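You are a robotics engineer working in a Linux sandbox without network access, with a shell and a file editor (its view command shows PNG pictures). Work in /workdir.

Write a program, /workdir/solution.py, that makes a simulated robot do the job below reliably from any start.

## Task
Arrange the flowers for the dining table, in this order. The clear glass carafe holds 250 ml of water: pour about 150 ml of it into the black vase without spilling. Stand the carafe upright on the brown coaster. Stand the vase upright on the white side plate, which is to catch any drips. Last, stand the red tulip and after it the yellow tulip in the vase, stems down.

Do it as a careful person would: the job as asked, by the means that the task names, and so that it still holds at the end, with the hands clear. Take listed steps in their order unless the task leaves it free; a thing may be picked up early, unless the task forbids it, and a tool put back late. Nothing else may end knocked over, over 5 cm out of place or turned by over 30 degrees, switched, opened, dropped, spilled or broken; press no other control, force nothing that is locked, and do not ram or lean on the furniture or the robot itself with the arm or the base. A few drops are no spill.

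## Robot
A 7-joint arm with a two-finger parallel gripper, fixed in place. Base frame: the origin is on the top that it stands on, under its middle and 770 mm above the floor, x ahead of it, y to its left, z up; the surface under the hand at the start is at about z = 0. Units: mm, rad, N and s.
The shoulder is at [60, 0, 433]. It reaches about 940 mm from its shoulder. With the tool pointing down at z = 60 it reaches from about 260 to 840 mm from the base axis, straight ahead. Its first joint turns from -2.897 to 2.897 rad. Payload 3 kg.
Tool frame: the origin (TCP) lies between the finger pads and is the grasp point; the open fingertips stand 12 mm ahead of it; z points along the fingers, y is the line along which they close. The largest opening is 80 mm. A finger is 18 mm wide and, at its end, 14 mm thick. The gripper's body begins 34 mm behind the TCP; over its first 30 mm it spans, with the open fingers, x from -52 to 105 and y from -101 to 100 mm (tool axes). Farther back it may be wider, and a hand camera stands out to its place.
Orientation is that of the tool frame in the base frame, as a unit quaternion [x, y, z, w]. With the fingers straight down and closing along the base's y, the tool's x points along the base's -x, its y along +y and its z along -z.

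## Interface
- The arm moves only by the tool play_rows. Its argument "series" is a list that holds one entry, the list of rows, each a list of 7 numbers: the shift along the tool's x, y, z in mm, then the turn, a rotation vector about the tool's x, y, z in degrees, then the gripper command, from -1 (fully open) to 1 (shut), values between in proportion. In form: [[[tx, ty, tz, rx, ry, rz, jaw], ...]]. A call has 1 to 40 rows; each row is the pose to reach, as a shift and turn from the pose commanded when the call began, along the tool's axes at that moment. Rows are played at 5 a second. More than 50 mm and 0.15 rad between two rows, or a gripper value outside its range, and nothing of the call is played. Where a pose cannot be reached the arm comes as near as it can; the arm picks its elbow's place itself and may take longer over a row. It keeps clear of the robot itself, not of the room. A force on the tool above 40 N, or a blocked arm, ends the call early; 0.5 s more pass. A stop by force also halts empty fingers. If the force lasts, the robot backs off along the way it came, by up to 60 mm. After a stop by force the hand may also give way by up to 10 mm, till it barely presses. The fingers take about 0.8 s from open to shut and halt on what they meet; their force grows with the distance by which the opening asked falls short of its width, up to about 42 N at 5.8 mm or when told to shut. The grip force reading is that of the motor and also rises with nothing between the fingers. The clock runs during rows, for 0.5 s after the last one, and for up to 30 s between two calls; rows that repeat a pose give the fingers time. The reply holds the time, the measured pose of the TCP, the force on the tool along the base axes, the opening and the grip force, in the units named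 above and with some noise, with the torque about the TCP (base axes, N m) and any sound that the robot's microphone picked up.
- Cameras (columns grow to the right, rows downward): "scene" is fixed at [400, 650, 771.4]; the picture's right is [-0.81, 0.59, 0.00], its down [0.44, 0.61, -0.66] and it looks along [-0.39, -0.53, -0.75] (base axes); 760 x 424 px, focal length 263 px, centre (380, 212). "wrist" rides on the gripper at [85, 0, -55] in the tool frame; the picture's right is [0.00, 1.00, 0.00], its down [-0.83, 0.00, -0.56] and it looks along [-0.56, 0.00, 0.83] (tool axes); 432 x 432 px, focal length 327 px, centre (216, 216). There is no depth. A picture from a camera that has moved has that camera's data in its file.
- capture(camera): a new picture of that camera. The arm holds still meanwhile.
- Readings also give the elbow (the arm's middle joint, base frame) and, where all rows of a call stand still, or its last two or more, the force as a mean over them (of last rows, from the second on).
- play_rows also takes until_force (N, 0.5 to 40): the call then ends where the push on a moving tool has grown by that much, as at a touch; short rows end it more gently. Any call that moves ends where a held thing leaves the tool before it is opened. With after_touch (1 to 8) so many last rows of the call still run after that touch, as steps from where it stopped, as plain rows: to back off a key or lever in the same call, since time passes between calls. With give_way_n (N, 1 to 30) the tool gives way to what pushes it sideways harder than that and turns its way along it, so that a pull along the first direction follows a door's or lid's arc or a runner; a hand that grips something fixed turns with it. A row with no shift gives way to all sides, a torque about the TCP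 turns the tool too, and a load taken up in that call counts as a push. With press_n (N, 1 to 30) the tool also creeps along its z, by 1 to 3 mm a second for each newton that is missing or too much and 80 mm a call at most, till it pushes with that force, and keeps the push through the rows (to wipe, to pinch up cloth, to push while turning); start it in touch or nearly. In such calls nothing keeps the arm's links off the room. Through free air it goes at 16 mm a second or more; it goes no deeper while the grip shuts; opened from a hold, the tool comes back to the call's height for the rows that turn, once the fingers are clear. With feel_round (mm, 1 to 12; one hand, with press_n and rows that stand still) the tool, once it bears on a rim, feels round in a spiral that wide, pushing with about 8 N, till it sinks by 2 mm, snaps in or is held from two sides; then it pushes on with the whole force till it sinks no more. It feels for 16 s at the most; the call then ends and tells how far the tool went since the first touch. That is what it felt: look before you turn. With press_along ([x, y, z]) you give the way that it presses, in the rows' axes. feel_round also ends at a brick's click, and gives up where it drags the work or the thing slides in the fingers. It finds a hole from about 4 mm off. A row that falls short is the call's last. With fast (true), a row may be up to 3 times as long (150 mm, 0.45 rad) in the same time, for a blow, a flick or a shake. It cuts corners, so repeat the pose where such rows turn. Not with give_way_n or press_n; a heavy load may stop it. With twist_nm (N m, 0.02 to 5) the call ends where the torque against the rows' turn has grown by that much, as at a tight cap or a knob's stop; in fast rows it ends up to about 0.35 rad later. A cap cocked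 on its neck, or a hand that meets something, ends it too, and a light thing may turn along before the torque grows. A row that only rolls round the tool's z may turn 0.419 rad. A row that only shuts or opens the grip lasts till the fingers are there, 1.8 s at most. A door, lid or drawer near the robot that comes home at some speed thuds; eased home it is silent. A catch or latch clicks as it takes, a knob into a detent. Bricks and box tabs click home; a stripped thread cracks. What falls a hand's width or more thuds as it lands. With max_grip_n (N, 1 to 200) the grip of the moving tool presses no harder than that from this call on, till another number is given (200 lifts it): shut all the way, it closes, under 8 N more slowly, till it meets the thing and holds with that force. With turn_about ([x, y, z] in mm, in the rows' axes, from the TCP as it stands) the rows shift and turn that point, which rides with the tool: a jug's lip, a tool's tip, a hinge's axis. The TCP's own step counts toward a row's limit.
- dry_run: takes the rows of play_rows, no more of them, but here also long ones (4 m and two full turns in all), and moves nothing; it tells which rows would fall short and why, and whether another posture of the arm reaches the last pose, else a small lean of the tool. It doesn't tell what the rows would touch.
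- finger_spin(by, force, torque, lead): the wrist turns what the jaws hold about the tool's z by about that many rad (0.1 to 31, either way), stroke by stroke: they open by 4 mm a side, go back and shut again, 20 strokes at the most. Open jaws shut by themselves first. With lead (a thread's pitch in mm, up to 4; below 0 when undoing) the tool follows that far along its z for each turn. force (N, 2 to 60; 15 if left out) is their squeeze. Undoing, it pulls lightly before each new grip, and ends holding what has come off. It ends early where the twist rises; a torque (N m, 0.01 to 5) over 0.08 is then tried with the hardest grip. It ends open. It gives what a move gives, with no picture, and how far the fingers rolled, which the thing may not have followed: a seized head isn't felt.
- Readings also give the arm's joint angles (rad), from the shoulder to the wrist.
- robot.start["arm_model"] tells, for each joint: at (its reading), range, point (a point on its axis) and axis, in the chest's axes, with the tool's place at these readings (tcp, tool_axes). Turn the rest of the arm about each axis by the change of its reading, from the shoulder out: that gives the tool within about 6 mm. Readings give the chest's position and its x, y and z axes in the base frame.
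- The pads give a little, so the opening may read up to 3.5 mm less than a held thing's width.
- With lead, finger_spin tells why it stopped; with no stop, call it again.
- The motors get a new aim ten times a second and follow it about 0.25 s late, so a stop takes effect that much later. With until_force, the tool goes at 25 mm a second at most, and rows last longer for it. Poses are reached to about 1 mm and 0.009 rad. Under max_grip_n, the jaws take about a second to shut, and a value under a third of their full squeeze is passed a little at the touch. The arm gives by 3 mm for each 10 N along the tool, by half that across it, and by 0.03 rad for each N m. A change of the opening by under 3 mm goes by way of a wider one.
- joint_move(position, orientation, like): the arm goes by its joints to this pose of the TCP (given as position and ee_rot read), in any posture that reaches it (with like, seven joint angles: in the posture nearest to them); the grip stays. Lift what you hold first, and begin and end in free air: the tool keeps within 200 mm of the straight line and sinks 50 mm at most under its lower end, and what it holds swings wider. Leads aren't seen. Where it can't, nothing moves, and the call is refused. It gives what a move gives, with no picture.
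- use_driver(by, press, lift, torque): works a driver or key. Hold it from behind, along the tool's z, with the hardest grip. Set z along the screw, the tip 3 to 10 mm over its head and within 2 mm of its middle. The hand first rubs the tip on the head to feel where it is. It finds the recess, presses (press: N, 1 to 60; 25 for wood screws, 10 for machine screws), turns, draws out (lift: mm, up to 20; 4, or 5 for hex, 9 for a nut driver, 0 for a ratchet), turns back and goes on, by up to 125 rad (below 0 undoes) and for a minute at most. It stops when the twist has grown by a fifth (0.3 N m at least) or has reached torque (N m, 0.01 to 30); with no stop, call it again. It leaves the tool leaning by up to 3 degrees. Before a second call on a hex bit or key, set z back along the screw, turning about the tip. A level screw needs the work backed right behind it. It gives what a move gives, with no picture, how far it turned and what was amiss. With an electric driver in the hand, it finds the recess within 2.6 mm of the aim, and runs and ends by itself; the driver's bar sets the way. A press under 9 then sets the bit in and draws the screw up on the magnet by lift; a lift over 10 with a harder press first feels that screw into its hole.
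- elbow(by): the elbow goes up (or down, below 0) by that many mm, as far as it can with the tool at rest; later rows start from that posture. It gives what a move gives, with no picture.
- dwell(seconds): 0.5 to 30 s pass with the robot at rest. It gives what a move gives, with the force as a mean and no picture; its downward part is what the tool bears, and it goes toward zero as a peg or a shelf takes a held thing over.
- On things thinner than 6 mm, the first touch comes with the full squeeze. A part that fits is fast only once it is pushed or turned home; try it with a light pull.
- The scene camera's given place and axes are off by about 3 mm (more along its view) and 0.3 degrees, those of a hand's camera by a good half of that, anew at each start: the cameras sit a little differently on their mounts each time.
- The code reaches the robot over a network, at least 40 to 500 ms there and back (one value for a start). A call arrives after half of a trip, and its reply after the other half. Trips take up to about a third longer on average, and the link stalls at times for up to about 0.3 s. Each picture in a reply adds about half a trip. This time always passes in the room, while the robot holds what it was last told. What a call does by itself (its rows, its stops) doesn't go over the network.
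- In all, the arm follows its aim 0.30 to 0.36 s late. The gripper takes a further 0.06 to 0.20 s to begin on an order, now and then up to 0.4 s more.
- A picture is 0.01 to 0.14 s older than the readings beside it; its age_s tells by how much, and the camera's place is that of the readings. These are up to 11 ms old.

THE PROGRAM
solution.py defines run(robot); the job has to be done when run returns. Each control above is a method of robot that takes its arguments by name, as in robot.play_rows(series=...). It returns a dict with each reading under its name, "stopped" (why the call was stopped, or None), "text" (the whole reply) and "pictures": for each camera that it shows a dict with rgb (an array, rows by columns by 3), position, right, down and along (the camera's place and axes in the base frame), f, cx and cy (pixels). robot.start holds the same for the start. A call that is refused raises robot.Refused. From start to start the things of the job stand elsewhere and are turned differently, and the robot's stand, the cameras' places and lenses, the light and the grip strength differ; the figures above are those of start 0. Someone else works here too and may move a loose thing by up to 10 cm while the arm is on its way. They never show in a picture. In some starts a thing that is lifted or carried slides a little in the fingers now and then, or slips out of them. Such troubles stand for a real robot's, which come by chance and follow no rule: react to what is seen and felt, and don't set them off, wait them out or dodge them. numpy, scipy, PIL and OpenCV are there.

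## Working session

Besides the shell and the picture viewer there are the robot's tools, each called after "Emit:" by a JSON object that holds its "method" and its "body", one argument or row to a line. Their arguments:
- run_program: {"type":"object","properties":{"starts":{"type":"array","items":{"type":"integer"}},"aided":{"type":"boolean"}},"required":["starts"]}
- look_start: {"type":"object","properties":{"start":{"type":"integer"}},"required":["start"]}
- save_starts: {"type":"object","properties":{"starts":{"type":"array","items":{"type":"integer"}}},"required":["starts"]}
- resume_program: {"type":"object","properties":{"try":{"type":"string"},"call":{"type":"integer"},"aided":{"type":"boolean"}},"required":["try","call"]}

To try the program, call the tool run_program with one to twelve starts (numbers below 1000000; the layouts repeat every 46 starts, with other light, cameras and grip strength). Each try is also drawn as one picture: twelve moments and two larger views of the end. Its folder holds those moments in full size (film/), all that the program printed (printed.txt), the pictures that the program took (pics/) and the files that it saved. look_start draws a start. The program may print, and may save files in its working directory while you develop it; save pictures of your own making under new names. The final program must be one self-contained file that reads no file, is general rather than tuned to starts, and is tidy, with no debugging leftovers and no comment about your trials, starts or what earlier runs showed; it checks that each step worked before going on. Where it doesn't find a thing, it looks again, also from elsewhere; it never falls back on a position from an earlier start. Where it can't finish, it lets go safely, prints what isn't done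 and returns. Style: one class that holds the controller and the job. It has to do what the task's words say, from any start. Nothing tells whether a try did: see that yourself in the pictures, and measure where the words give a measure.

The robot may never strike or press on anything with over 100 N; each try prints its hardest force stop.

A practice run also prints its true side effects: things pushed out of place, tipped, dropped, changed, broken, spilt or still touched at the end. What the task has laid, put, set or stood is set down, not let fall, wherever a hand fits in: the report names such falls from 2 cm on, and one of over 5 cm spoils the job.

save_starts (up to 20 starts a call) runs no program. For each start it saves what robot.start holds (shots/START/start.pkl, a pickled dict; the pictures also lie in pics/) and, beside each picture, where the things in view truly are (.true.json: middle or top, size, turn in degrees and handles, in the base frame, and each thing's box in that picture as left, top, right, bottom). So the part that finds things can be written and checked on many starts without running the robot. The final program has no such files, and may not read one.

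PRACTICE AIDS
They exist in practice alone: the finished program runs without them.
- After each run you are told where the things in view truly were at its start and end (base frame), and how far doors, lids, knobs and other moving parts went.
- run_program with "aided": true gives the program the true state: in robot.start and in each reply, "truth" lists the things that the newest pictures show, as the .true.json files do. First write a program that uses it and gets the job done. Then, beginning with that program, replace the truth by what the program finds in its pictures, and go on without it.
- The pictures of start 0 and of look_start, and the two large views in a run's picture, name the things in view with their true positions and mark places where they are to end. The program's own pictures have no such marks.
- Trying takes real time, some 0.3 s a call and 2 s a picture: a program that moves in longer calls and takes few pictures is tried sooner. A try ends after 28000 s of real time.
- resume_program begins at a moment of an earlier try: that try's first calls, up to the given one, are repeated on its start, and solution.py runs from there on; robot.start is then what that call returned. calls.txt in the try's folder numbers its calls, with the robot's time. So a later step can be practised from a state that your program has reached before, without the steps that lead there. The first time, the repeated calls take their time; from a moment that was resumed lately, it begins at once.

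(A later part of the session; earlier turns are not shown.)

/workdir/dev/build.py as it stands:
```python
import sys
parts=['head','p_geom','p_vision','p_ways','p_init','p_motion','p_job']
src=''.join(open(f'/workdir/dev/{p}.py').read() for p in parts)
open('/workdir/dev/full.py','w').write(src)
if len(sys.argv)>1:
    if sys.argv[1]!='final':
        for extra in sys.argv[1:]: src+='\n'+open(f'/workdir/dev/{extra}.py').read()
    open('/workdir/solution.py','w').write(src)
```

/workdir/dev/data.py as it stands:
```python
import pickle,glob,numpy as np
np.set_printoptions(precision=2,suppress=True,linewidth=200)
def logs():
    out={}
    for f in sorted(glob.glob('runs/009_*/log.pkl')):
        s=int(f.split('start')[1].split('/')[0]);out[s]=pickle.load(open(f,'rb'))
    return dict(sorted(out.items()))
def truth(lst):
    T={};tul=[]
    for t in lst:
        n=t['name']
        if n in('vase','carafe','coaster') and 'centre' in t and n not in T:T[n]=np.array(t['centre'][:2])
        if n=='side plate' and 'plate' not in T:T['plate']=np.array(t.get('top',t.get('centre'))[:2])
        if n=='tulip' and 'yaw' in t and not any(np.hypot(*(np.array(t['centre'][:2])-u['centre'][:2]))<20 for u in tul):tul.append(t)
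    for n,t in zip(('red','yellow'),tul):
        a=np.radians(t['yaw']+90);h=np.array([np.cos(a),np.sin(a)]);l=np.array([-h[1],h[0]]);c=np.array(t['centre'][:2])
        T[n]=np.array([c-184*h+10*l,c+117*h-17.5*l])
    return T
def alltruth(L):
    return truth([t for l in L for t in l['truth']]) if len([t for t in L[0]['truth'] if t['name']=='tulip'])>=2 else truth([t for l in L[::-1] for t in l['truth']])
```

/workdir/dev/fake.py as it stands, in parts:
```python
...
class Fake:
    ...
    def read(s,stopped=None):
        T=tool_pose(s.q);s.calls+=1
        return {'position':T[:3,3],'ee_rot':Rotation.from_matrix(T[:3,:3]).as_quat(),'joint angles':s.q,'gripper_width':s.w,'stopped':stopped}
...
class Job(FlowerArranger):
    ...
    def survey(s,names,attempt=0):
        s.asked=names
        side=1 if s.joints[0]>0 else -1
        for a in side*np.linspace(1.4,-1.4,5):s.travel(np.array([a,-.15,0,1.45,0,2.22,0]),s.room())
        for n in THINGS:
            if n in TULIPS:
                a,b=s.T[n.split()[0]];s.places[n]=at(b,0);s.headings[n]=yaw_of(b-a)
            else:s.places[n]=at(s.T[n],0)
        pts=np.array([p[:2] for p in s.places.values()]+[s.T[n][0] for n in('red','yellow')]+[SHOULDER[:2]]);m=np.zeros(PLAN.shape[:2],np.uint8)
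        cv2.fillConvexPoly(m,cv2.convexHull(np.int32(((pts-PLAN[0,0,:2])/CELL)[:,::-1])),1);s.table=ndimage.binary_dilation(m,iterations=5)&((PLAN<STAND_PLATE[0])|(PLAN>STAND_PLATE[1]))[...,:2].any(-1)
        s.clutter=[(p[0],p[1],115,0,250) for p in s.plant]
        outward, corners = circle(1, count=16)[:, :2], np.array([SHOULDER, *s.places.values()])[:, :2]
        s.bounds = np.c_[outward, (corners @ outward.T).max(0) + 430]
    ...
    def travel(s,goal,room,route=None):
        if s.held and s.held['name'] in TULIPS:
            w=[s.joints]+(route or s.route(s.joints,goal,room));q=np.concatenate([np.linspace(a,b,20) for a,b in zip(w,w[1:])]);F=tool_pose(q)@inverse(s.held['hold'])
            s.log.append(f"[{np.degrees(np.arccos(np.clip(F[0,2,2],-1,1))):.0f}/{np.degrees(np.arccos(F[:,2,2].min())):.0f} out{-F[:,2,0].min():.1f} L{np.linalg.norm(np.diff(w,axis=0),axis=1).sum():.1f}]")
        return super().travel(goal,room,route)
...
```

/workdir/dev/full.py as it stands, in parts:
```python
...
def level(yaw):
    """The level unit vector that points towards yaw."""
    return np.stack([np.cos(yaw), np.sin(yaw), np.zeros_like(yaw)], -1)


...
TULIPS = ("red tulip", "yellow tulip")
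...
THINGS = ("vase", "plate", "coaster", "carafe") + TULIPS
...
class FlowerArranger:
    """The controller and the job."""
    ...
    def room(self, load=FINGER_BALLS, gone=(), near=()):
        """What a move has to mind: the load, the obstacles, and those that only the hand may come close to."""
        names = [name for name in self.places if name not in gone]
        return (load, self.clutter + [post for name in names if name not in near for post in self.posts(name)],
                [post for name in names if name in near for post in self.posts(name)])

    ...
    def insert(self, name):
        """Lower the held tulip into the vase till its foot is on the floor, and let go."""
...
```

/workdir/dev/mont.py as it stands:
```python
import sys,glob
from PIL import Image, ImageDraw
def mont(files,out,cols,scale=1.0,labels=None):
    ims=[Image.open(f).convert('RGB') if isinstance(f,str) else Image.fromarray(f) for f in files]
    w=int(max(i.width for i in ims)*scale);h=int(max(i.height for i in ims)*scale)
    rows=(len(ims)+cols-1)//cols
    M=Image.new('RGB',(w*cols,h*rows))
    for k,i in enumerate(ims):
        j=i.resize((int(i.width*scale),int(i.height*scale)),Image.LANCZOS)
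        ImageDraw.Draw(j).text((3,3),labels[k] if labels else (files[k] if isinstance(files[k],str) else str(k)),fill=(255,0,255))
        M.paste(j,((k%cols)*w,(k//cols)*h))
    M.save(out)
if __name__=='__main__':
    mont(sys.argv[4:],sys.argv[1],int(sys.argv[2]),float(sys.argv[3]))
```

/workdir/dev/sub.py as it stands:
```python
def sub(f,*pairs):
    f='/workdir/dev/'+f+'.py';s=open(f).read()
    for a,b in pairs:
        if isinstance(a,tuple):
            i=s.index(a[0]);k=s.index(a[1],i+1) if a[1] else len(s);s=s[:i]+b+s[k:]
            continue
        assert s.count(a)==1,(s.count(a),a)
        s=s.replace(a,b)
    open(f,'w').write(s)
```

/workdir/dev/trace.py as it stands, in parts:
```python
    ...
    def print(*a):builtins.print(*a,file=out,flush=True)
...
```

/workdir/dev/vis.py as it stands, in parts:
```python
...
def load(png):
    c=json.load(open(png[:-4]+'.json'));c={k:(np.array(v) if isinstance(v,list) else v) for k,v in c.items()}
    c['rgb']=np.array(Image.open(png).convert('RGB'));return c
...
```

```bash
cd /workdir/dev; cat > /tmp/ed.py <<'EOF'
from sub import sub
sub('p_job',
('''            self.travel(np.array([azimuth, -0.15 + 0.2 * attempt, 0, 1.45 - 0.15 * attempt, 0, 2.22, 0]), self.room())
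''','''            posture = [azimuth, -0.15 + 0.2 * attempt, 0, 1.67 - 0.22 * attempt, 0, 2.0 + 0.06 * attempt, 0]
            self.travel(np.array(posture), self.room())
'''))
sub('p_motion',
('''        extent = (outer''','''        gap = np.minimum(gap, HEADROOM - (outer[..., 2] + sized).max(1))
        extent = (outer'''))
sub('p_geom',
('''CAMERA_PLACE = np''','''# No part of the arm goes higher than this, for a lamp hangs over the dining table.
HEADROOM = 960.0
CAMERA_PLACE = np'''))
EOF
python3 -c "import sys;sys.path.insert(0,'.');exec(open('/tmp/ed.py').read())"; cd ..; sed -i 's/np.array(\[a,-.15,0,1.45,0,2.22,0\])/np.array([a,-.15,0,1.67,0,2.0,0])/' dev/fake.py
cat > dev/sv.py <<'EOF'
def run(robot):
    seen={}
    class Proxy:
        Refused=robot.Refused;start=robot.start
        def __getattr__(s,name):
            def f(**k):
                r=getattr(robot,name)(**k)
                for t in r.get('truth') or []:
                    if 'centre' in t:seen[(t['name'],tuple(np.round(np.array(t['centre'][:2])/30)))]=np.array(t['centre'][:2],float)
                return r
            return f
    j=FlowerArranger(Proxy());j.survey(THINGS,0);out=[]
    for n in THINGS:
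        if n not in j.places:out.append(n+' MISSING');continue
        p=j.places[n][:2]-(117*level(j.headings[n])[:2] if n in TULIPS else 0)
        out.append(f"{n[:3]} {min([np.linalg.norm(p-c) for (m,_),c in seen.items() if n.split()[-1] in m] or [-1]):.0f}")
    plant=[c for (m,_),c in seen.items() if 'succ' in m][:1]
    print(' '.join(out),'| clutter',[(round(min([np.linalg.norm(c-p[:2]) for c in plant] or [-1])),round(p[2])) for p in j.clutter])
EOF
python3 dev/build.py sv; (python3 dev/fake.py > /tmp/fake.txt 2>&1 &)
```

```text
(no output)
```

Emit:
{"method": "run_program", "body": {
  "starts": [4,8,14,19,24,28,31,33,37,42,44,45],
  "aided": true
}}

```text
start 4: the program ran to its end; ended at 14 s after 13 calls; force stops 0; side effects: none; picture: runs/031_start4/film.png
truly, at the start (base frame, mm): carafe middle [530.0, 532.0, 125.0], turned -27.0 degrees; vase middle [520.0, -107.0, 100.0], turned -127.0 degrees; coaster middle [295.0, 302.0, 3.0], turned 153.0 degrees; side plate top [293.0, 18.0, 6.0], turned -139.0 degrees; tulip middle [807.0, 85.0, 8.0], turned -45.0 degrees; tulip middle [885.0, 7.0, 9.0], turned -45.0 degrees
truly, at the end (base frame, mm): carafe middle [530.0, 532.0, 125.0], turned -27.0 degrees; vase middle [520.0, -107.0, 100.0], turned -127.0 degrees; coaster middle [295.0, 302.0, 3.0], turned 153.0 degrees; side plate top [293.0, 18.0, 6.0], turned -139.0 degrees; tulip middle [807.0, 85.0, 8.0], turned -45.0 degrees; tulip middle [885.0, 7.0, 9.0], turned -45.0 degrees
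vas 4 pla -1 coa 6 car 1 red 6 yel 7 | clutter [(-1, 102)]

start 8: the program ran to its end; ended at 17 s after 13 calls; force stops 0; side effects: none; picture: runs/031_start8/film.png
truly, at the start (base frame, mm): carafe middle [640.0, 454.0, 125.0], turned 114.0 degrees; vase middle [468.0, 290.0, 100.0], turned 102.0 degrees; coaster middle [295.0, 413.0, 3.0], turned 111.0 degrees; side plate top [50.0, 306.0, 6.0], turned 55.0 degrees; tulip middle [531.0, 90.0, 8.0], turned -90.0 degrees; tulip middle [531.0, -21.0, 9.0], turned -90.0 degrees
truly, at the end (base frame, mm): carafe middle [640.0, 454.0, 125.0], turned 114.0 degrees; vase middle [468.0, 290.0, 100.0], turned 102.0 degrees; coaster middle [295.0, 413.0, 3.0], turned 111.0 degrees; side plate top [50.0, 306.0, 6.0], turned 55.0 degrees; tulip middle [531.0, 90.0, 8.0], turned -90.0 degrees; tulip middle [531.0, -21.0, 9.0], turned -90.0 degrees
vas 5 pla -1 coa 3 car 4 red 10 yel 9 | clutter [(-1, 116)]

start 14: the program ran to its end; ended at 14 s after 13 calls; force stops 0; side effects: none; picture: runs/031_start14/film.png
truly, at the start (base frame, mm): carafe middle [400.0, 502.0, 125.0], turned -161.0 degrees; vase middle [392.0, 226.0, 100.0], turned 171.0 degrees; coaster middle [82.0, 235.0, 3.0], turned 82.0 degrees; side plate top [230.0, -138.0, 6.0], turned -9.0 degrees; tulip middle [665.0, 156.0, 8.0], turned -45.0 degrees; tulip middle [743.0, 78.0, 9.0], turned -45.0 degrees
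truly, at the end (base frame, mm): carafe middle [400.0, 502.0, 125.0], turned -161.0 degrees; vase middle [392.0, 226.0, 100.0], turned 171.0 degrees; coaster middle [82.0, 235.0, 3.0], turned 82.0 degrees; side plate top [230.0, -138.0, 6.0], turned -9.0 degrees; tulip middle [665.0, 156.0, 8.0], turned -45.0 degrees; tulip middle [743.0, 78.0, 9.0], turned -45.0 degrees
vas 2 pla -1 coa 6 car 2 red 10 yel 10 | clutter [(-1, 104)]

start 19: the program ran to its end; ended at 11 s after 12 calls; force stops 0; side effects: none; picture: runs/031_start19/film.png
truly, at the start (base frame, mm): carafe middle [726.0, -155.0, 125.0], turned 115.0 degrees; vase middle [464.0, -114.0, 100.0], turned 54.0 degrees; coaster middle [589.0, 172.0, 3.0], turned -26.0 degrees; side plate top [293.0, 197.0, 6.0], turned -180.0 degrees; tulip middle [439.0, -312.0, 8.0], turned -135.0 degrees; tulip middle [361.0, -390.0, 9.0], turned -135.0 degrees
truly, at the end (base frame, mm): carafe middle [726.0, -155.0, 125.0], turned 115.0 degrees; vase middle [464.0, -114.0, 100.0], turned 54.0 degrees; coaster middle [589.0, 172.0, 3.0], turned -26.0 degrees; side plate top [293.0, 197.0, 6.0], turned -180.0 degrees; tulip middle [439.0, -312.0, 8.0], turned -135.0 degrees; tulip middle [361.0, -390.0, 9.0], turned -135.0 degrees
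vas 2 pla -1 coa 2 car 2 red 7 yel 7 | clutter [(-1, 104)]

start 24: the program ran to its end; ended at 18 s after 13 calls; force stops 0; side effects: none; picture: runs/031_start24/film.png
truly, at the start (base frame, mm): carafe middle [685.0, 589.0, 125.0], turned -126.0 degrees; vase middle [378.0, 247.0, 100.0], turned -14.0 degrees; coaster middle [301.0, 605.0, 3.0], turned -10.0 degrees; side plate top [4.0, 293.0, 6.0], turned 111.0 degrees; tulip middle [531.0, 90.0, 8.0], turned -90.0 degrees; tulip middle [531.0, -21.0, 9.0], turned -90.0 degrees
truly, at the end (base frame, mm): carafe middle [685.0, 589.0, 125.0], turned -126.0 degrees; vase middle [378.0, 247.0, 100.0], turned -14.0 degrees; coaster middle [301.0, 605.0, 3.0], turned -10.0 degrees; side plate top [4.0, 293.0, 6.0], turned 111.0 degrees; tulip middle [531.0, 90.0, 8.0], turned -90.0 degrees; tulip middle [531.0, -21.0, 9.0], turned -90.0 degrees
vas 1 pla -1 coa 3 car 7 red 11 yel 10 | clutter []

start 28: the program ran to its end; ended at 12 s after 12 calls; force stops 0; side effects: none; picture: runs/031_start28/film.png
truly, at the start (base frame, mm): carafe middle [667.0, 88.0, 125.0], turned 166.0 degrees; vase middle [354.0, -234.0, 100.0], turned 176.0 degrees; coaster middle [338.0, 119.0, 3.0], turned 118.0 degrees; side plate top [99.0, -305.0, 6.0], turned -38.0 degrees; tulip middle [581.0, -460.0, 8.0], turned -90.0 degrees; tulip middle [581.0, -571.0, 9.0], turned -90.0 degrees
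truly, at the end (base frame, mm): carafe middle [667.0, 88.0, 125.0], turned 166.0 degrees; vase middle [354.0, -234.0, 100.0], turned 176.0 degrees; coaster middle [338.0, 119.0, 3.0], turned 118.0 degrees; side plate top [99.0, -305.0, 6.0], turned -38.0 degrees; tulip middle [581.0, -460.0, 8.0], turned -90.0 degrees; tulip middle [581.0, -571.0, 9.0], turned -90.0 degrees
vas 2 pla -1 coa 2 car 3 red 7 yel 7 | clutter [(-1, 114), (-1, 76)]

start 31: the program ran to its end; ended at 14 s after 13 calls; force stops 0; side effects: none; picture: runs/031_start31/film.png
truly, at the start (base frame, mm): carafe middle [632.0, 467.0, 125.0], turned -9.0 degrees; vase middle [284.0, 337.0, 100.0], turned 72.0 degrees; coaster middle [70.0, 631.0, 3.0], turned -64.0 degrees; side plate top [33.0, 287.0, 6.0], turned -1.0 degrees; tulip middle [481.0, 90.0, 8.0], turned -90.0 degrees; tulip middle [481.0, -21.0, 9.0], turned -90.0 degrees
truly, at the end (base frame, mm): carafe middle [632.0, 467.0, 125.0], turned -9.0 degrees; vase middle [284.0, 337.0, 100.0], turned 72.0 degrees; coaster middle [70.0, 631.0, 3.0], turned -64.0 degrees; side plate top [33.0, 287.0, 6.0], turned -1.0 degrees; tulip middle [481.0, 90.0, 8.0], turned -90.0 degrees; tulip middle [481.0, -21.0, 9.0], turned -90.0 degrees
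vas 1 pla -1 coa 6 car 4 red 10 yel 9 | clutter [(-1, 102)]

start 33: the program ran to its end; ended at 15 s after 13 calls; force stops 0; side effects: none; picture: runs/031_start33/film.png
truly, at the start (base frame, mm): carafe middle [455.0, 359.0, 125.0], turned 153.0 degrees; vase middle [525.0, 98.0, 100.0], turned -69.0 degrees; coaster middle [388.0, -23.0, 3.0], turned -114.0 degrees; side plate top [318.0, -283.0, 6.0], turned 70.0 degrees; tulip middle [736.0, 15.0, 8.0], turned -45.0 degrees; tulip middle [814.0, -63.0, 9.0], turned -45.0 degrees
truly, at the end (base frame, mm): carafe middle [455.0, 359.0, 125.0], turned 153.0 degrees; vase middle [525.0, 98.0, 100.0], turned -69.0 degrees; coaster middle [388.0, -23.0, 3.0], turned -114.0 degrees; side plate top [318.0, -283.0, 6.0], turned 70.0 degrees; tulip middle [736.0, 15.0, 8.0], turned -45.0 degrees; tulip middle [814.0, -63.0, 9.0], turned -45.0 degrees
vas 3 pla -1 coa 1 car 2 red 9 yel 9 | clutter [(-1, 104)]

start 37: the program ran to its end; ended at 14 s after 12 calls; force stops 0; side effects: none; picture: runs/031_start37/film.png
truly, at the start (base frame, mm): carafe middle [275.0, 328.0, 125.0], turned -168.0 degrees; vase middle [374.0, 150.0, 100.0], turned 76.0 degrees; coaster middle [589.0, -35.0, 3.0], turned -75.0 degrees; side plate top [716.0, 296.0, 6.0], turned 114.0 degrees; tulip middle [219.0, 460.0, 8.0], turned 90.0 degrees; tulip middle [219.0, 571.0, 9.0], turned 90.0 degrees
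truly, at the end (base frame, mm): carafe middle [275.0, 328.0, 125.0], turned -168.0 degrees; vase middle [374.0, 150.0, 100.0], turned 76.0 degrees; coaster middle [589.0, -35.0, 3.0], turned -75.0 degrees; side plate top [716.0, 296.0, 6.0], turned 114.0 degrees; tulip middle [219.0, 460.0, 8.0], turned 90.0 degrees; tulip middle [219.0, 571.0, 9.0], turned 90.0 degrees
vas 3 pla -1 coa 4 car 2 red 8 yel 7 | clutter [(-1, 80)]

start 42: the program ran to its end; ended at 19 s after 12 calls; force stops 0; side effects: none; picture: runs/031_start42/film.png
truly, at the start (base frame, mm): carafe middle [723.0, 71.0, 125.0], turned 80.0 degrees; vase middle [320.0, 110.0, 100.0], turned -22.0 degrees; coaster middle [590.0, 380.0, 3.0], turned -175.0 degrees; side plate top [82.0, 365.0, 6.0], turned 171.0 degrees; tulip middle [298.0, -170.0, 8.0], turned -135.0 degrees; tulip middle [219.0, -249.0, 9.0], turned -135.0 degrees
truly, at the end (base frame, mm): carafe middle [723.0, 71.0, 125.0], turned 80.0 degrees; vase middle [320.0, 110.0, 100.0], turned -22.0 degrees; coaster middle [590.0, 380.0, 3.0], turned -175.0 degrees; side plate top [82.0, 365.0, 6.0], turned 171.0 degrees; tulip middle [298.0, -170.0, 8.0], turned -135.0 degrees; tulip middle [219.0, -249.0, 9.0], turned -135.0 degrees
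vas 3 pla -1 coa 3 car 2 red 9 yel 7 | clutter [(-1, 115)]

start 44: the program ran to its end; ended at 14 s after 12 calls; force stops 0; side effects: none; picture: runs/031_start44/film.png
truly, at the start (base frame, mm): carafe middle [299.0, 80.0, 125.0], turned 33.0 degrees; vase middle [501.0, -95.0, 100.0], turned 69.0 degrees; coaster middle [131.0, -302.0, 3.0], turned 74.0 degrees; side plate top [658.0, -384.0, 6.0], turned 21.0 degrees; tulip middle [480.0, 170.0, 8.0], turned 45.0 degrees; tulip middle [558.0, 248.0, 9.0], turned 45.0 degrees
truly, at the end (base frame, mm): carafe middle [299.0, 80.0, 125.0], turned 33.0 degrees; vase middle [501.0, -95.0, 100.0], turned 69.0 degrees; coaster middle [131.0, -302.0, 3.0], turned 74.0 degrees; side plate top [658.0, -384.0, 6.0], turned 21.0 degrees; tulip middle [480.0, 170.0, 8.0], turned 45.0 degrees; tulip middle [558.0, 248.0, 9.0], turned 45.0 degrees
vas 3 pla -1 coa 7 car 1 red 10 yel 9 | clutter [(-1, 76)]

start 45: the program ran to its end; ended at 13 s after 12 calls; force stops 0; side effects: none; picture: runs/031_start45/film.png
truly, at the start (base frame, mm): carafe middle [591.0, 440.0, 125.0], turned 21.0 degrees; vase middle [429.0, -87.0, 100.0], turned -74.0 degrees; coaster middle [138.0, 401.0, 3.0], turned 0.0 degrees; side plate top [327.0, 172.0, 6.0], turned -103.0 degrees; tulip middle [736.0, 156.0, 8.0], turned -45.0 degrees; tulip middle [814.0, 78.0, 9.0], turned -45.0 degrees
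truly, at the end (base frame, mm): carafe middle [591.0, 440.0, 125.0], turned 21.0 degrees; vase middle [429.0, -87.0, 100.0], turned -74.0 degrees; coaster middle [138.0, 401.0, 3.0], turned 0.0 degrees; side plate top [327.0, 172.0, 6.0], turned -103.0 degrees; tulip middle [736.0, 156.0, 8.0], turned -45.0 degrees; tulip middle [814.0, 78.0, 9.0], turned -45.0 degrees
vas 2 pla -1 coa 8 car 1 red 7 yel 7 | clutter [(-1, 104)]
```

```bash
cd /workdir; python3 dev/build.py final; cut -c1-170 /tmp/fake.txt
```

```text
 0   23s sim 323s calls 96 pics 31 [chain 0.55] [chain 0.90] | all done
 1   21s sim 316s calls 95 pics 31 [chain 0.61] [chain 0.87] | all done
 2   23s sim 311s calls 91 pics 31 [chain 0.35] [chain 0.76] | all done
 3   19s sim 298s calls 89 pics 31 [none] [88/88 out1.0 L3.0] [chain 0.71] | all done
 4   57s sim 381s calls 126 pics 41 [chain 0.54] [chain 1.13] | all done
 5   37s sim 320s calls 94 pics 31 [chain 0.60] [chain 0.91] | all done
```

```bash
cd /workdir; python3 - <<'EOF'
import pickle,numpy as np
for s in (24,31,33):
    S=pickle.load(open(f'runs/023_start{s}/snaps.pkl','rb'));L=pickle.load(open(f'runs/023_start{s}/log.pkl','rb'))
    print(s,np.round(S[20]['clutter']),[t for l in L for t in l['truth'] if 'succ' in t['name']][:1], [k for k,l in enumerate(L[:8]) if any('succ' in t['name'] for t in l['truth'])])
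import sys;sys.path.insert(0,'dev')
from mont import mont;from PIL import Image;import glob
f=[x for x in sorted(glob.glob('runs/031_start24/pics/*wrist.png'))][1:3]+[x for x in sorted(glob.glob('runs/023_start24/pics/*wrist.png'))][1:3]
mont([np.array(Image.open(x).convert('RGB')) for x in f],'dev/m.png',4,0.8,[x[5:] for x in f])
EOF
```

```text
24 [[-228.  312.   76.    0.  250.]] [{'name': 'potted succulent', 'centre': [-253.0, 279.0, 112.0], 'size': [191.0, 149.0, 224.0], 'yaw': -88.0, 'tilt': 0, 'foot_top_z': [0.0, 224.0]}] []
31 [[-276.  256.  104.    0.  250.]] [{'name': 'potted succulent', 'centre': [-289.0, 257.0, 112.0], 'size': [191.0, 149.0, 224.0], 'yaw': -83.0, 'tilt': 0, 'foot_top_z': [0.0, 224.0]}] []
33 [[  84. -408.  101.    0.  250.]] [{'name': 'potted succulent', 'centre': [74.0, -412.0, 112.0], 'size': [191.0, 149.0, 224.0], 'yaw': -38.0, 'tilt': 0, 'foot_top_z': [0.0, 224.0]}] []
```

View /workdir/dev/m.png

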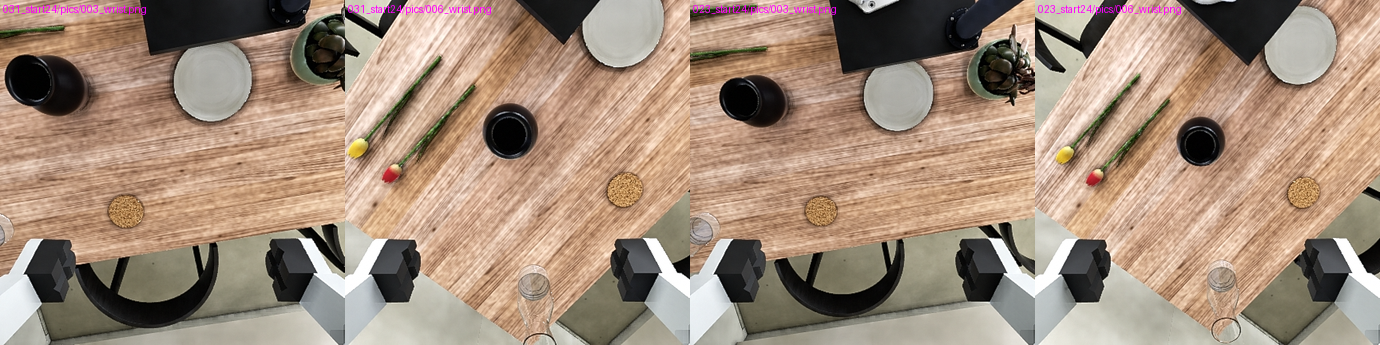

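```bash
cd /workdir/dev; cat > /tmp/ed.py <<'EOF'
from sub import sub
sub('p_job',
('np.linspace(1.4, -1.4, 5) * (1, 1.35, 0.75)[attempt]','np.linspace(1, -1, 6) * (1.75, 1.9, 1.05)[attempt]'),
('if i % 4 else','if i % 5 else'))
EOF
python3 -c "import sys;sys.path.insert(0,'.');exec(open('/tmp/ed.py').read())"; cd ..; 
cat > dev/sv.py <<'EOF'
def run(robot):
    import pickle
    j=FlowerArranger(robot);out=[]
    for a in range(3):
        j.survey(THINGS,a);out.append((dict(j.places),dict(j.headings),list(j.clutter)))
    pickle.dump(out,open('sv.pkl','wb'))
EOF
python3 dev/build.py sv; cut -c1-170 /tmp/fake.txt | grep -vc "all done"; wc -l /tmp/fake.txt
```

```text
0
8 /tmp/fake.txt
```

Emit:
{"method": "run_program", "body": {
  "starts": [24,31,37,44,28,15,38,12],
  "aided": true
}}

```text
start 24: the program ran to its end; ended at 66 s after 43 calls; force stops 0; side effects: none; picture: runs/032_start24/film.png
truly, at the start (base frame, mm): carafe middle [685.0, 589.0, 125.0], turned -126.0 degrees; vase middle [378.0, 247.0, 100.0], turned -14.0 degrees; coaster middle [301.0, 605.0, 3.0], turned -10.0 degrees; side plate top [4.0, 293.0, 6.0], turned 111.0 degrees; tulip middle [531.0, 90.0, 8.0], turned -90.0 degrees; tulip middle [531.0, -21.0, 9.0], turned -90.0 degrees
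truly, at the end (base frame, mm): carafe middle [685.0, 589.0, 125.0], turned -126.0 degrees; vase middle [378.0, 247.0, 100.0], turned -14.0 degrees; coaster middle [301.0, 605.0, 3.0], turned -10.0 degrees; side plate top [4.0, 293.0, 6.0], turned 111.0 degrees; tulip middle [531.0, 90.0, 8.0], turned -90.0 degrees; tulip middle [531.0, -21.0, 9.0], turned -90.0 degrees

start 31: the program ran to its end; ended at 51 s after 43 calls; force stops 0; side effects: none; picture: runs/032_start31/film.png
truly, at the start (base frame, mm): carafe middle [632.0, 467.0, 125.0], turned -9.0 degrees; vase middle [284.0, 337.0, 100.0], turned 72.0 degrees; coaster middle [70.0, 631.0, 3.0], turned -64.0 degrees; side plate top [33.0, 287.0, 6.0], turned -1.0 degrees; tulip middle [481.0, 90.0, 8.0], turned -90.0 degrees; tulip middle [481.0, -21.0, 9.0], turned -90.0 degrees
truly, at the end (base frame, mm): carafe middle [632.0, 467.0, 125.0], turned -9.0 degrees; vase middle [284.0, 337.0, 100.0], turned 72.0 degrees; coaster middle [70.0, 631.0, 3.0], turned -64.0 degrees; side plate top [33.0, 287.0, 6.0], turned -1.0 degrees; tulip middle [481.0, 90.0, 8.0], turned -90.0 degrees; vase top [284.0, 337.0, 8.0], turned 72.0 degrees; tulip middle [481.0, -21.0, 9.0], turned -90.0 degrees

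start 37: the program ran to its end; ended at 57 s after 42 calls; force stops 0; side effects: none; picture: runs/032_start37/film.png
truly, at the start (base frame, mm): carafe middle [275.0, 328.0, 125.0], turned -168.0 degrees; vase middle [374.0, 150.0, 100.0], turned 76.0 degrees; coaster middle [589.0, -35.0, 3.0], turned -75.0 degrees; side plate top [716.0, 296.0, 6.0], turned 114.0 degrees; tulip middle [219.0, 460.0, 8.0], turned 90.0 degrees; tulip middle [219.0, 571.0, 9.0], turned 90.0 degrees
truly, at the end (base frame, mm): carafe middle [275.0, 328.0, 125.0], turned -168.0 degrees; vase middle [374.0, 150.0, 100.0], turned 76.0 degrees; coaster middle [589.0, -35.0, 3.0], turned -75.0 degrees; side plate top [716.0, 296.0, 6.0], turned 114.0 degrees; tulip middle [219.0, 460.0, 8.0], turned 90.0 degrees; tulip middle [219.0, 571.0, 9.0], turned 90.0 degrees

start 44: the program crashed; ended at 37 s after 27 calls; force stops 0; side effects: none; picture: runs/032_start44/film.png
truly, at the start (base frame, mm): carafe middle [299.0, 80.0, 125.0], turned 33.0 degrees; vase middle [501.0, -95.0, 100.0], turned 69.0 degrees; coaster middle [131.0, -302.0, 3.0], turned 74.0 degrees; side plate top [658.0, -384.0, 6.0], turned 21.0 degrees; tulip middle [480.0, 170.0, 8.0], turned 45.0 degrees; tulip middle [558.0, 248.0, 9.0], turned 45.0 degrees
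truly, at the end (base frame, mm): carafe middle [299.0, 80.0, 125.0], turned 33.0 degrees; vase middle [501.0, -95.0, 100.0], turned 69.0 degrees; coaster middle [131.0, -302.0, 3.0], turned 74.0 degrees; side plate top [658.0, -384.0, 6.0], turned 21.0 degrees; tulip middle [480.0, 170.0, 8.0], turned 45.0 degrees; tulip middle [558.0, 248.0, 9.0], turned 45.0 degrees
Traceback (most recent call last):
  File "solution.py", line 1490, in run
    j.survey(THINGS,a);out.append((dict(j.places),dict(j.headings),list(j.clutter)))
    ~~~~~~~~^^^^^^^^^^
  File "solution.py", line 857, in survey
    self.travel(np.array(posture), self.room())
    ~~~~~~~~~~~^^^^^^^^^^^^^^^^^^^^^^^^^^^^^^^^
  File "solution.py", line 839, in travel
    raise RuntimeError(f"a joint move was cut short: {stopped}")
RuntimeError: a joint move was cut short: the arm was blocked (hand on something outside); the commanded pose is now the measured one

start 28: the program ran to its end; ended at 48 s after 42 calls; force stops 0; side effects: none; picture: runs/032_start28/film.png
truly, at the start (base frame, mm): carafe middle [667.0, 88.0, 125.0], turned 166.0 degrees; vase middle [354.0, -234.0, 100.0], turned 176.0 degrees; coaster middle [338.0, 119.0, 3.0], turned 118.0 degrees; side plate top [99.0, -305.0, 6.0], turned -38.0 degrees; tulip middle [581.0, -460.0, 8.0], turned -90.0 degrees; tulip middle [581.0, -571.0, 9.0], turned -90.0 degrees
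truly, at the end (base frame, mm): carafe middle [667.0, 88.0, 125.0], turned 166.0 degrees; vase middle [354.0, -234.0, 100.0], turned 176.0 degrees; coaster middle [338.0, 119.0, 3.0], turned 118.0 degrees; side plate top [99.0, -305.0, 6.0], turned -38.0 degrees; tulip middle [581.0, -460.0, 8.0], turned -90.0 degrees; tulip middle [581.0, -571.0, 9.0], turned -90.0 degrees

start 15: the program ran to its end; ended at 53 s after 44 calls; force stops 0; side effects: none; picture: runs/032_start15/film.png
truly, at the start (base frame, mm): carafe middle [707.0, -182.0, 125.0], turned -102.0 degrees; vase middle [460.0, -310.0, 100.0], turned 139.0 degrees; coaster middle [360.0, -136.0, 3.0], turned -96.0 degrees; side plate top [55.0, -300.0, 6.0], turned -68.0 degrees; tulip middle [531.0, -510.0, 8.0], turned -90.0 degrees; tulip middle [531.0, -621.0, 9.0], turned -90.0 degrees
truly, at the end (base frame, mm): carafe middle [707.0, -182.0, 125.0], turned -102.0 degrees; vase middle [460.0, -310.0, 100.0], turned 139.0 degrees; coaster middle [360.0, -136.0, 3.0], turned -96.0 degrees; side plate top [55.0, -300.0, 6.0], turned -68.0 degrees; tulip middle [531.0, -510.0, 8.0], turned -90.0 degrees; tulip middle [531.0, -621.0, 9.0], turned -90.0 degrees

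start 38: the program ran to its end; ended at 47 s after 42 calls; force stops 0; side effects: none; picture: runs/032_start38/film.png
truly, at the start (base frame, mm): carafe middle [551.0, 387.0, 125.0], turned 59.0 degrees; vase middle [271.0, 326.0, 100.0], turned 174.0 degrees; coaster middle [304.0, 661.0, 3.0], turned -152.0 degrees; side plate top [48.0, 276.0, 6.0], turned 102.0 degrees; tulip middle [481.0, 90.0, 8.0], turned -90.0 degrees; tulip middle [481.0, -21.0, 9.0], turned -90.0 degrees
truly, at the end (base frame, mm): carafe middle [551.0, 387.0, 125.0], turned 59.0 degrees; vase middle [271.0, 326.0, 100.0], turned 174.0 degrees; coaster middle [304.0, 661.0, 3.0], turned -152.0 degrees; side plate top [48.0, 276.0, 6.0], turned 102.0 degrees; tulip middle [481.0, 90.0, 8.0], turned -90.0 degrees; tulip middle [481.0, -21.0, 9.0], turned -90.0 degrees

start 12: the program ran to its end; ended at 49 s after 42 calls; force stops 0; side effects: none; picture: runs/032_start12/film.png
truly, at the start (base frame, mm): carafe middle [648.0, 101.0, 125.0], turned 160.0 degrees; vase middle [348.0, 255.0, 100.0], turned -110.0 degrees; coaster middle [493.0, 509.0, 3.0], turned 49.0 degrees; tulip middle [298.0, -170.0, 8.0], turned -135.0 degrees; vase top [348.0, 255.0, 8.0], turned -110.0 degrees; tulip middle [219.0, -248.0, 9.0], turned -135.0 degrees
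truly, at the end (base frame, mm): carafe middle [648.0, 101.0, 125.0], turned 160.0 degrees; vase middle [348.0, 255.0, 100.0], turned -110.0 degrees; coaster middle [493.0, 509.0, 3.0], turned 49.0 degrees; tulip middle [298.0, -170.0, 8.0], turned -135.0 degrees; tulip middle [219.0, -248.0, 9.0], turned -135.0 degrees
```

```bash
cd /workdir; python3 dev/build.py final; cat > dev/t11.py <<'EOF'
import sys,pickle,glob,numpy as np;sys.path.insert(0,'dev')
from full import *
for r in sorted(glob.glob(f'runs/{sys.argv[1]}_start*/sv.pkl')):
    s=int(r.split('start')[1].split('/')[0]);O=pickle.load(open(r,'rb'));plant=None
    for f in sorted(glob.glob(f'runs/0*_start{s%46}/log.pkl'))[::-1]:
        try:pl=[t['centre'] for l in pickle.load(open(f,'rb')) for t in l['truth'] or [] if 'succ' in t['name']]
        except Exception:continue
        if pl:plant=np.array(pl[0][:2]);break
    print(s,'plant',plant,'| '.join(f"n{len(p)} dev{max(np.linalg.norm(p[n]-O[0][0][n]) for n in p if n in O[0][0]):.0f} "+str([tuple(int(x) for x in k[:3]) for k in c]) for p,h,c in O))
EOF
python3 dev/t11.py 032
```

```text
12 plant [-129.  492.] n6 dev0 [(-124, 488, 108)]| n6 dev2 [(-124, 488, 108)]| n6 dev2 []
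15 plant [-239. -343.] n6 dev0 [(-244, -344, 113)]| n6 dev2 [(-236, -344, 111)]| n6 dev5 []
24 plant [-253.  279.] n6 dev0 [(-252, 272, 113)]| n6 dev2 [(-252, 272, 113)]| n6 dev7 []
28 plant [-189. -293.] n6 dev0 [(-188, -288, 111)]| n6 dev2 [(-180, -296, 102)]| n6 dev1 [(-196, -288, 118)]
31 plant [-289.  257.] n6 dev0 [(-292, 256, 115)]| n6 dev1 [(-300, 256, 112)]| n6 dev1 [(-252, 288, 96), (-324, 296, 72)]
37 plant None n6 dev0 [(932, 280, 75)]| n6 dev1 [(932, 280, 73)]| n6 dev1 [(940, 272, 72)]
38 plant None n6 dev0 [(-292, 256, 112)]| n6 dev3 [(-292, 256, 112)]| n6 dev3 [(-244, 280, 96), (-316, 296, 72)]
```

```bash
cd /workdir; cat /tmp/fake.txt | cut -c1-150 | tail -40; ls runs | tail -12; sed -n 1,60p runs/032_start44/calls.txt | cut -c1-200; cat runs/032_start44/printed.txt | cut -c1-200 | head -30
```

```text
 0   23s sim 323s calls 96 pics 31 [chain 0.55] [chain 0.90] | all done
 1   21s sim 316s calls 95 pics 31 [chain 0.61] [chain 0.87] | all done
 2   23s sim 311s calls 91 pics 31 [chain 0.35] [chain 0.76] | all done
 3   19s sim 298s calls 89 pics 31 [none] [88/88 out1.0 L3.0] [chain 0.71] | all done
 4   57s sim 381s calls 126 pics 41 [chain 0.54] [chain 1.13] | all done
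 5   37s sim 320s calls 94 pics 31 [chain 0.60] [chain 0.91] | all done
 6   27s sim 314s calls 92 pics 31 [chain 0.39] [chain 0.85] | all done
 7   29s sim 340s calls 108 pics 36 [chain 0.55] [chain 0.88] | all done
 8   30s sim 329s calls 98 pics 31 [chain 0.61] [chain 0.91] | all done
 9   24s sim 313s calls 93 pics 31 [chain 0.62] [chain 0.91] | all done
10   24s sim 314s calls 93 pics 31 [chain 0.56] [chain 1.02] | all done
11   24s sim 342s calls 109 pics 36 [chain 0.53] [chain 0.79] | all done
12   23s sim 313s calls 94 pics 31 [chain 1.22] [none] [88/104 out1.0 L5.4] | all done
13   38s sim 319s calls 93 pics 31 [chain 0.57] [chain 0.94] | all done
14   44s sim 334s calls 99 pics 31 [chain 0.55] [chain 0.90] | all done
15   32s sim 333s calls 105 pics 36 [chain 0.83] [chain 1.17] | all done
16   26s sim 350s calls 111 pics 36 [chain 0.53] [chain 0.91] | all done
17   25s sim 312s calls 93 pics 31 [chain 0.61] [chain 0.78] | all done
18   37s sim 338s calls 108 pics 36 [chain 0.87] [chain 0.88] | all done
19   25s sim 305s calls 90 pics 31 [chain 0.61] [chain 0.78] | all done
031_start42
031_start44
031_start45
031_start8
032_start12
032_start15
032_start24
032_start28
032_start31
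032_start37
032_start38
032_start44
1 2.1 s joint_move
2 4.1 s joint_move
3 4.3 s capture
4 4.6 s capture
5 6.9 s joint_move
6 7.0 s capture
7 9.2 s joint_move
8 9.4 s capture
9 11.7 s joint_move
10 11.8 s capture
11 14.3 s joint_move
12 14.5 s capture
13 16.8 s joint_move
14 16.9 s capture
15 17.3 s capture
16 21.7 s joint_move
17 21.9 s capture
18 22.2 s capture
19 25.1 s joint_move
20 25.3 s capture
21 27.8 s joint_move
22 28.0 s capture
23 31.2 s joint_move
24 31.4 s capture
25 33.9 s joint_move
26 34.1 s capture
27 37.0 s joint_move
Traceback (most recent call last):
  File "solution.py", line 1490, in run
    j.survey(THINGS,a);out.append((dict(j.places),dict(j.headings),list(j.clutter)))
    ~~~~~~~~^^^^^^^^^^
  File "solution.py", line 857, in survey
    self.travel(np.array(posture), self.room())
    ~~~~~~~~~~~^^^^^^^^^^^^^^^^^^^^^^^^^^^^^^^^
  File "solution.py", line 839, in travel
    raise RuntimeError(f"a joint move was cut short: {stopped}")
RuntimeError: a joint move was cut short: the arm was blocked (hand on something outside); the commanded pose is now the measured one
```

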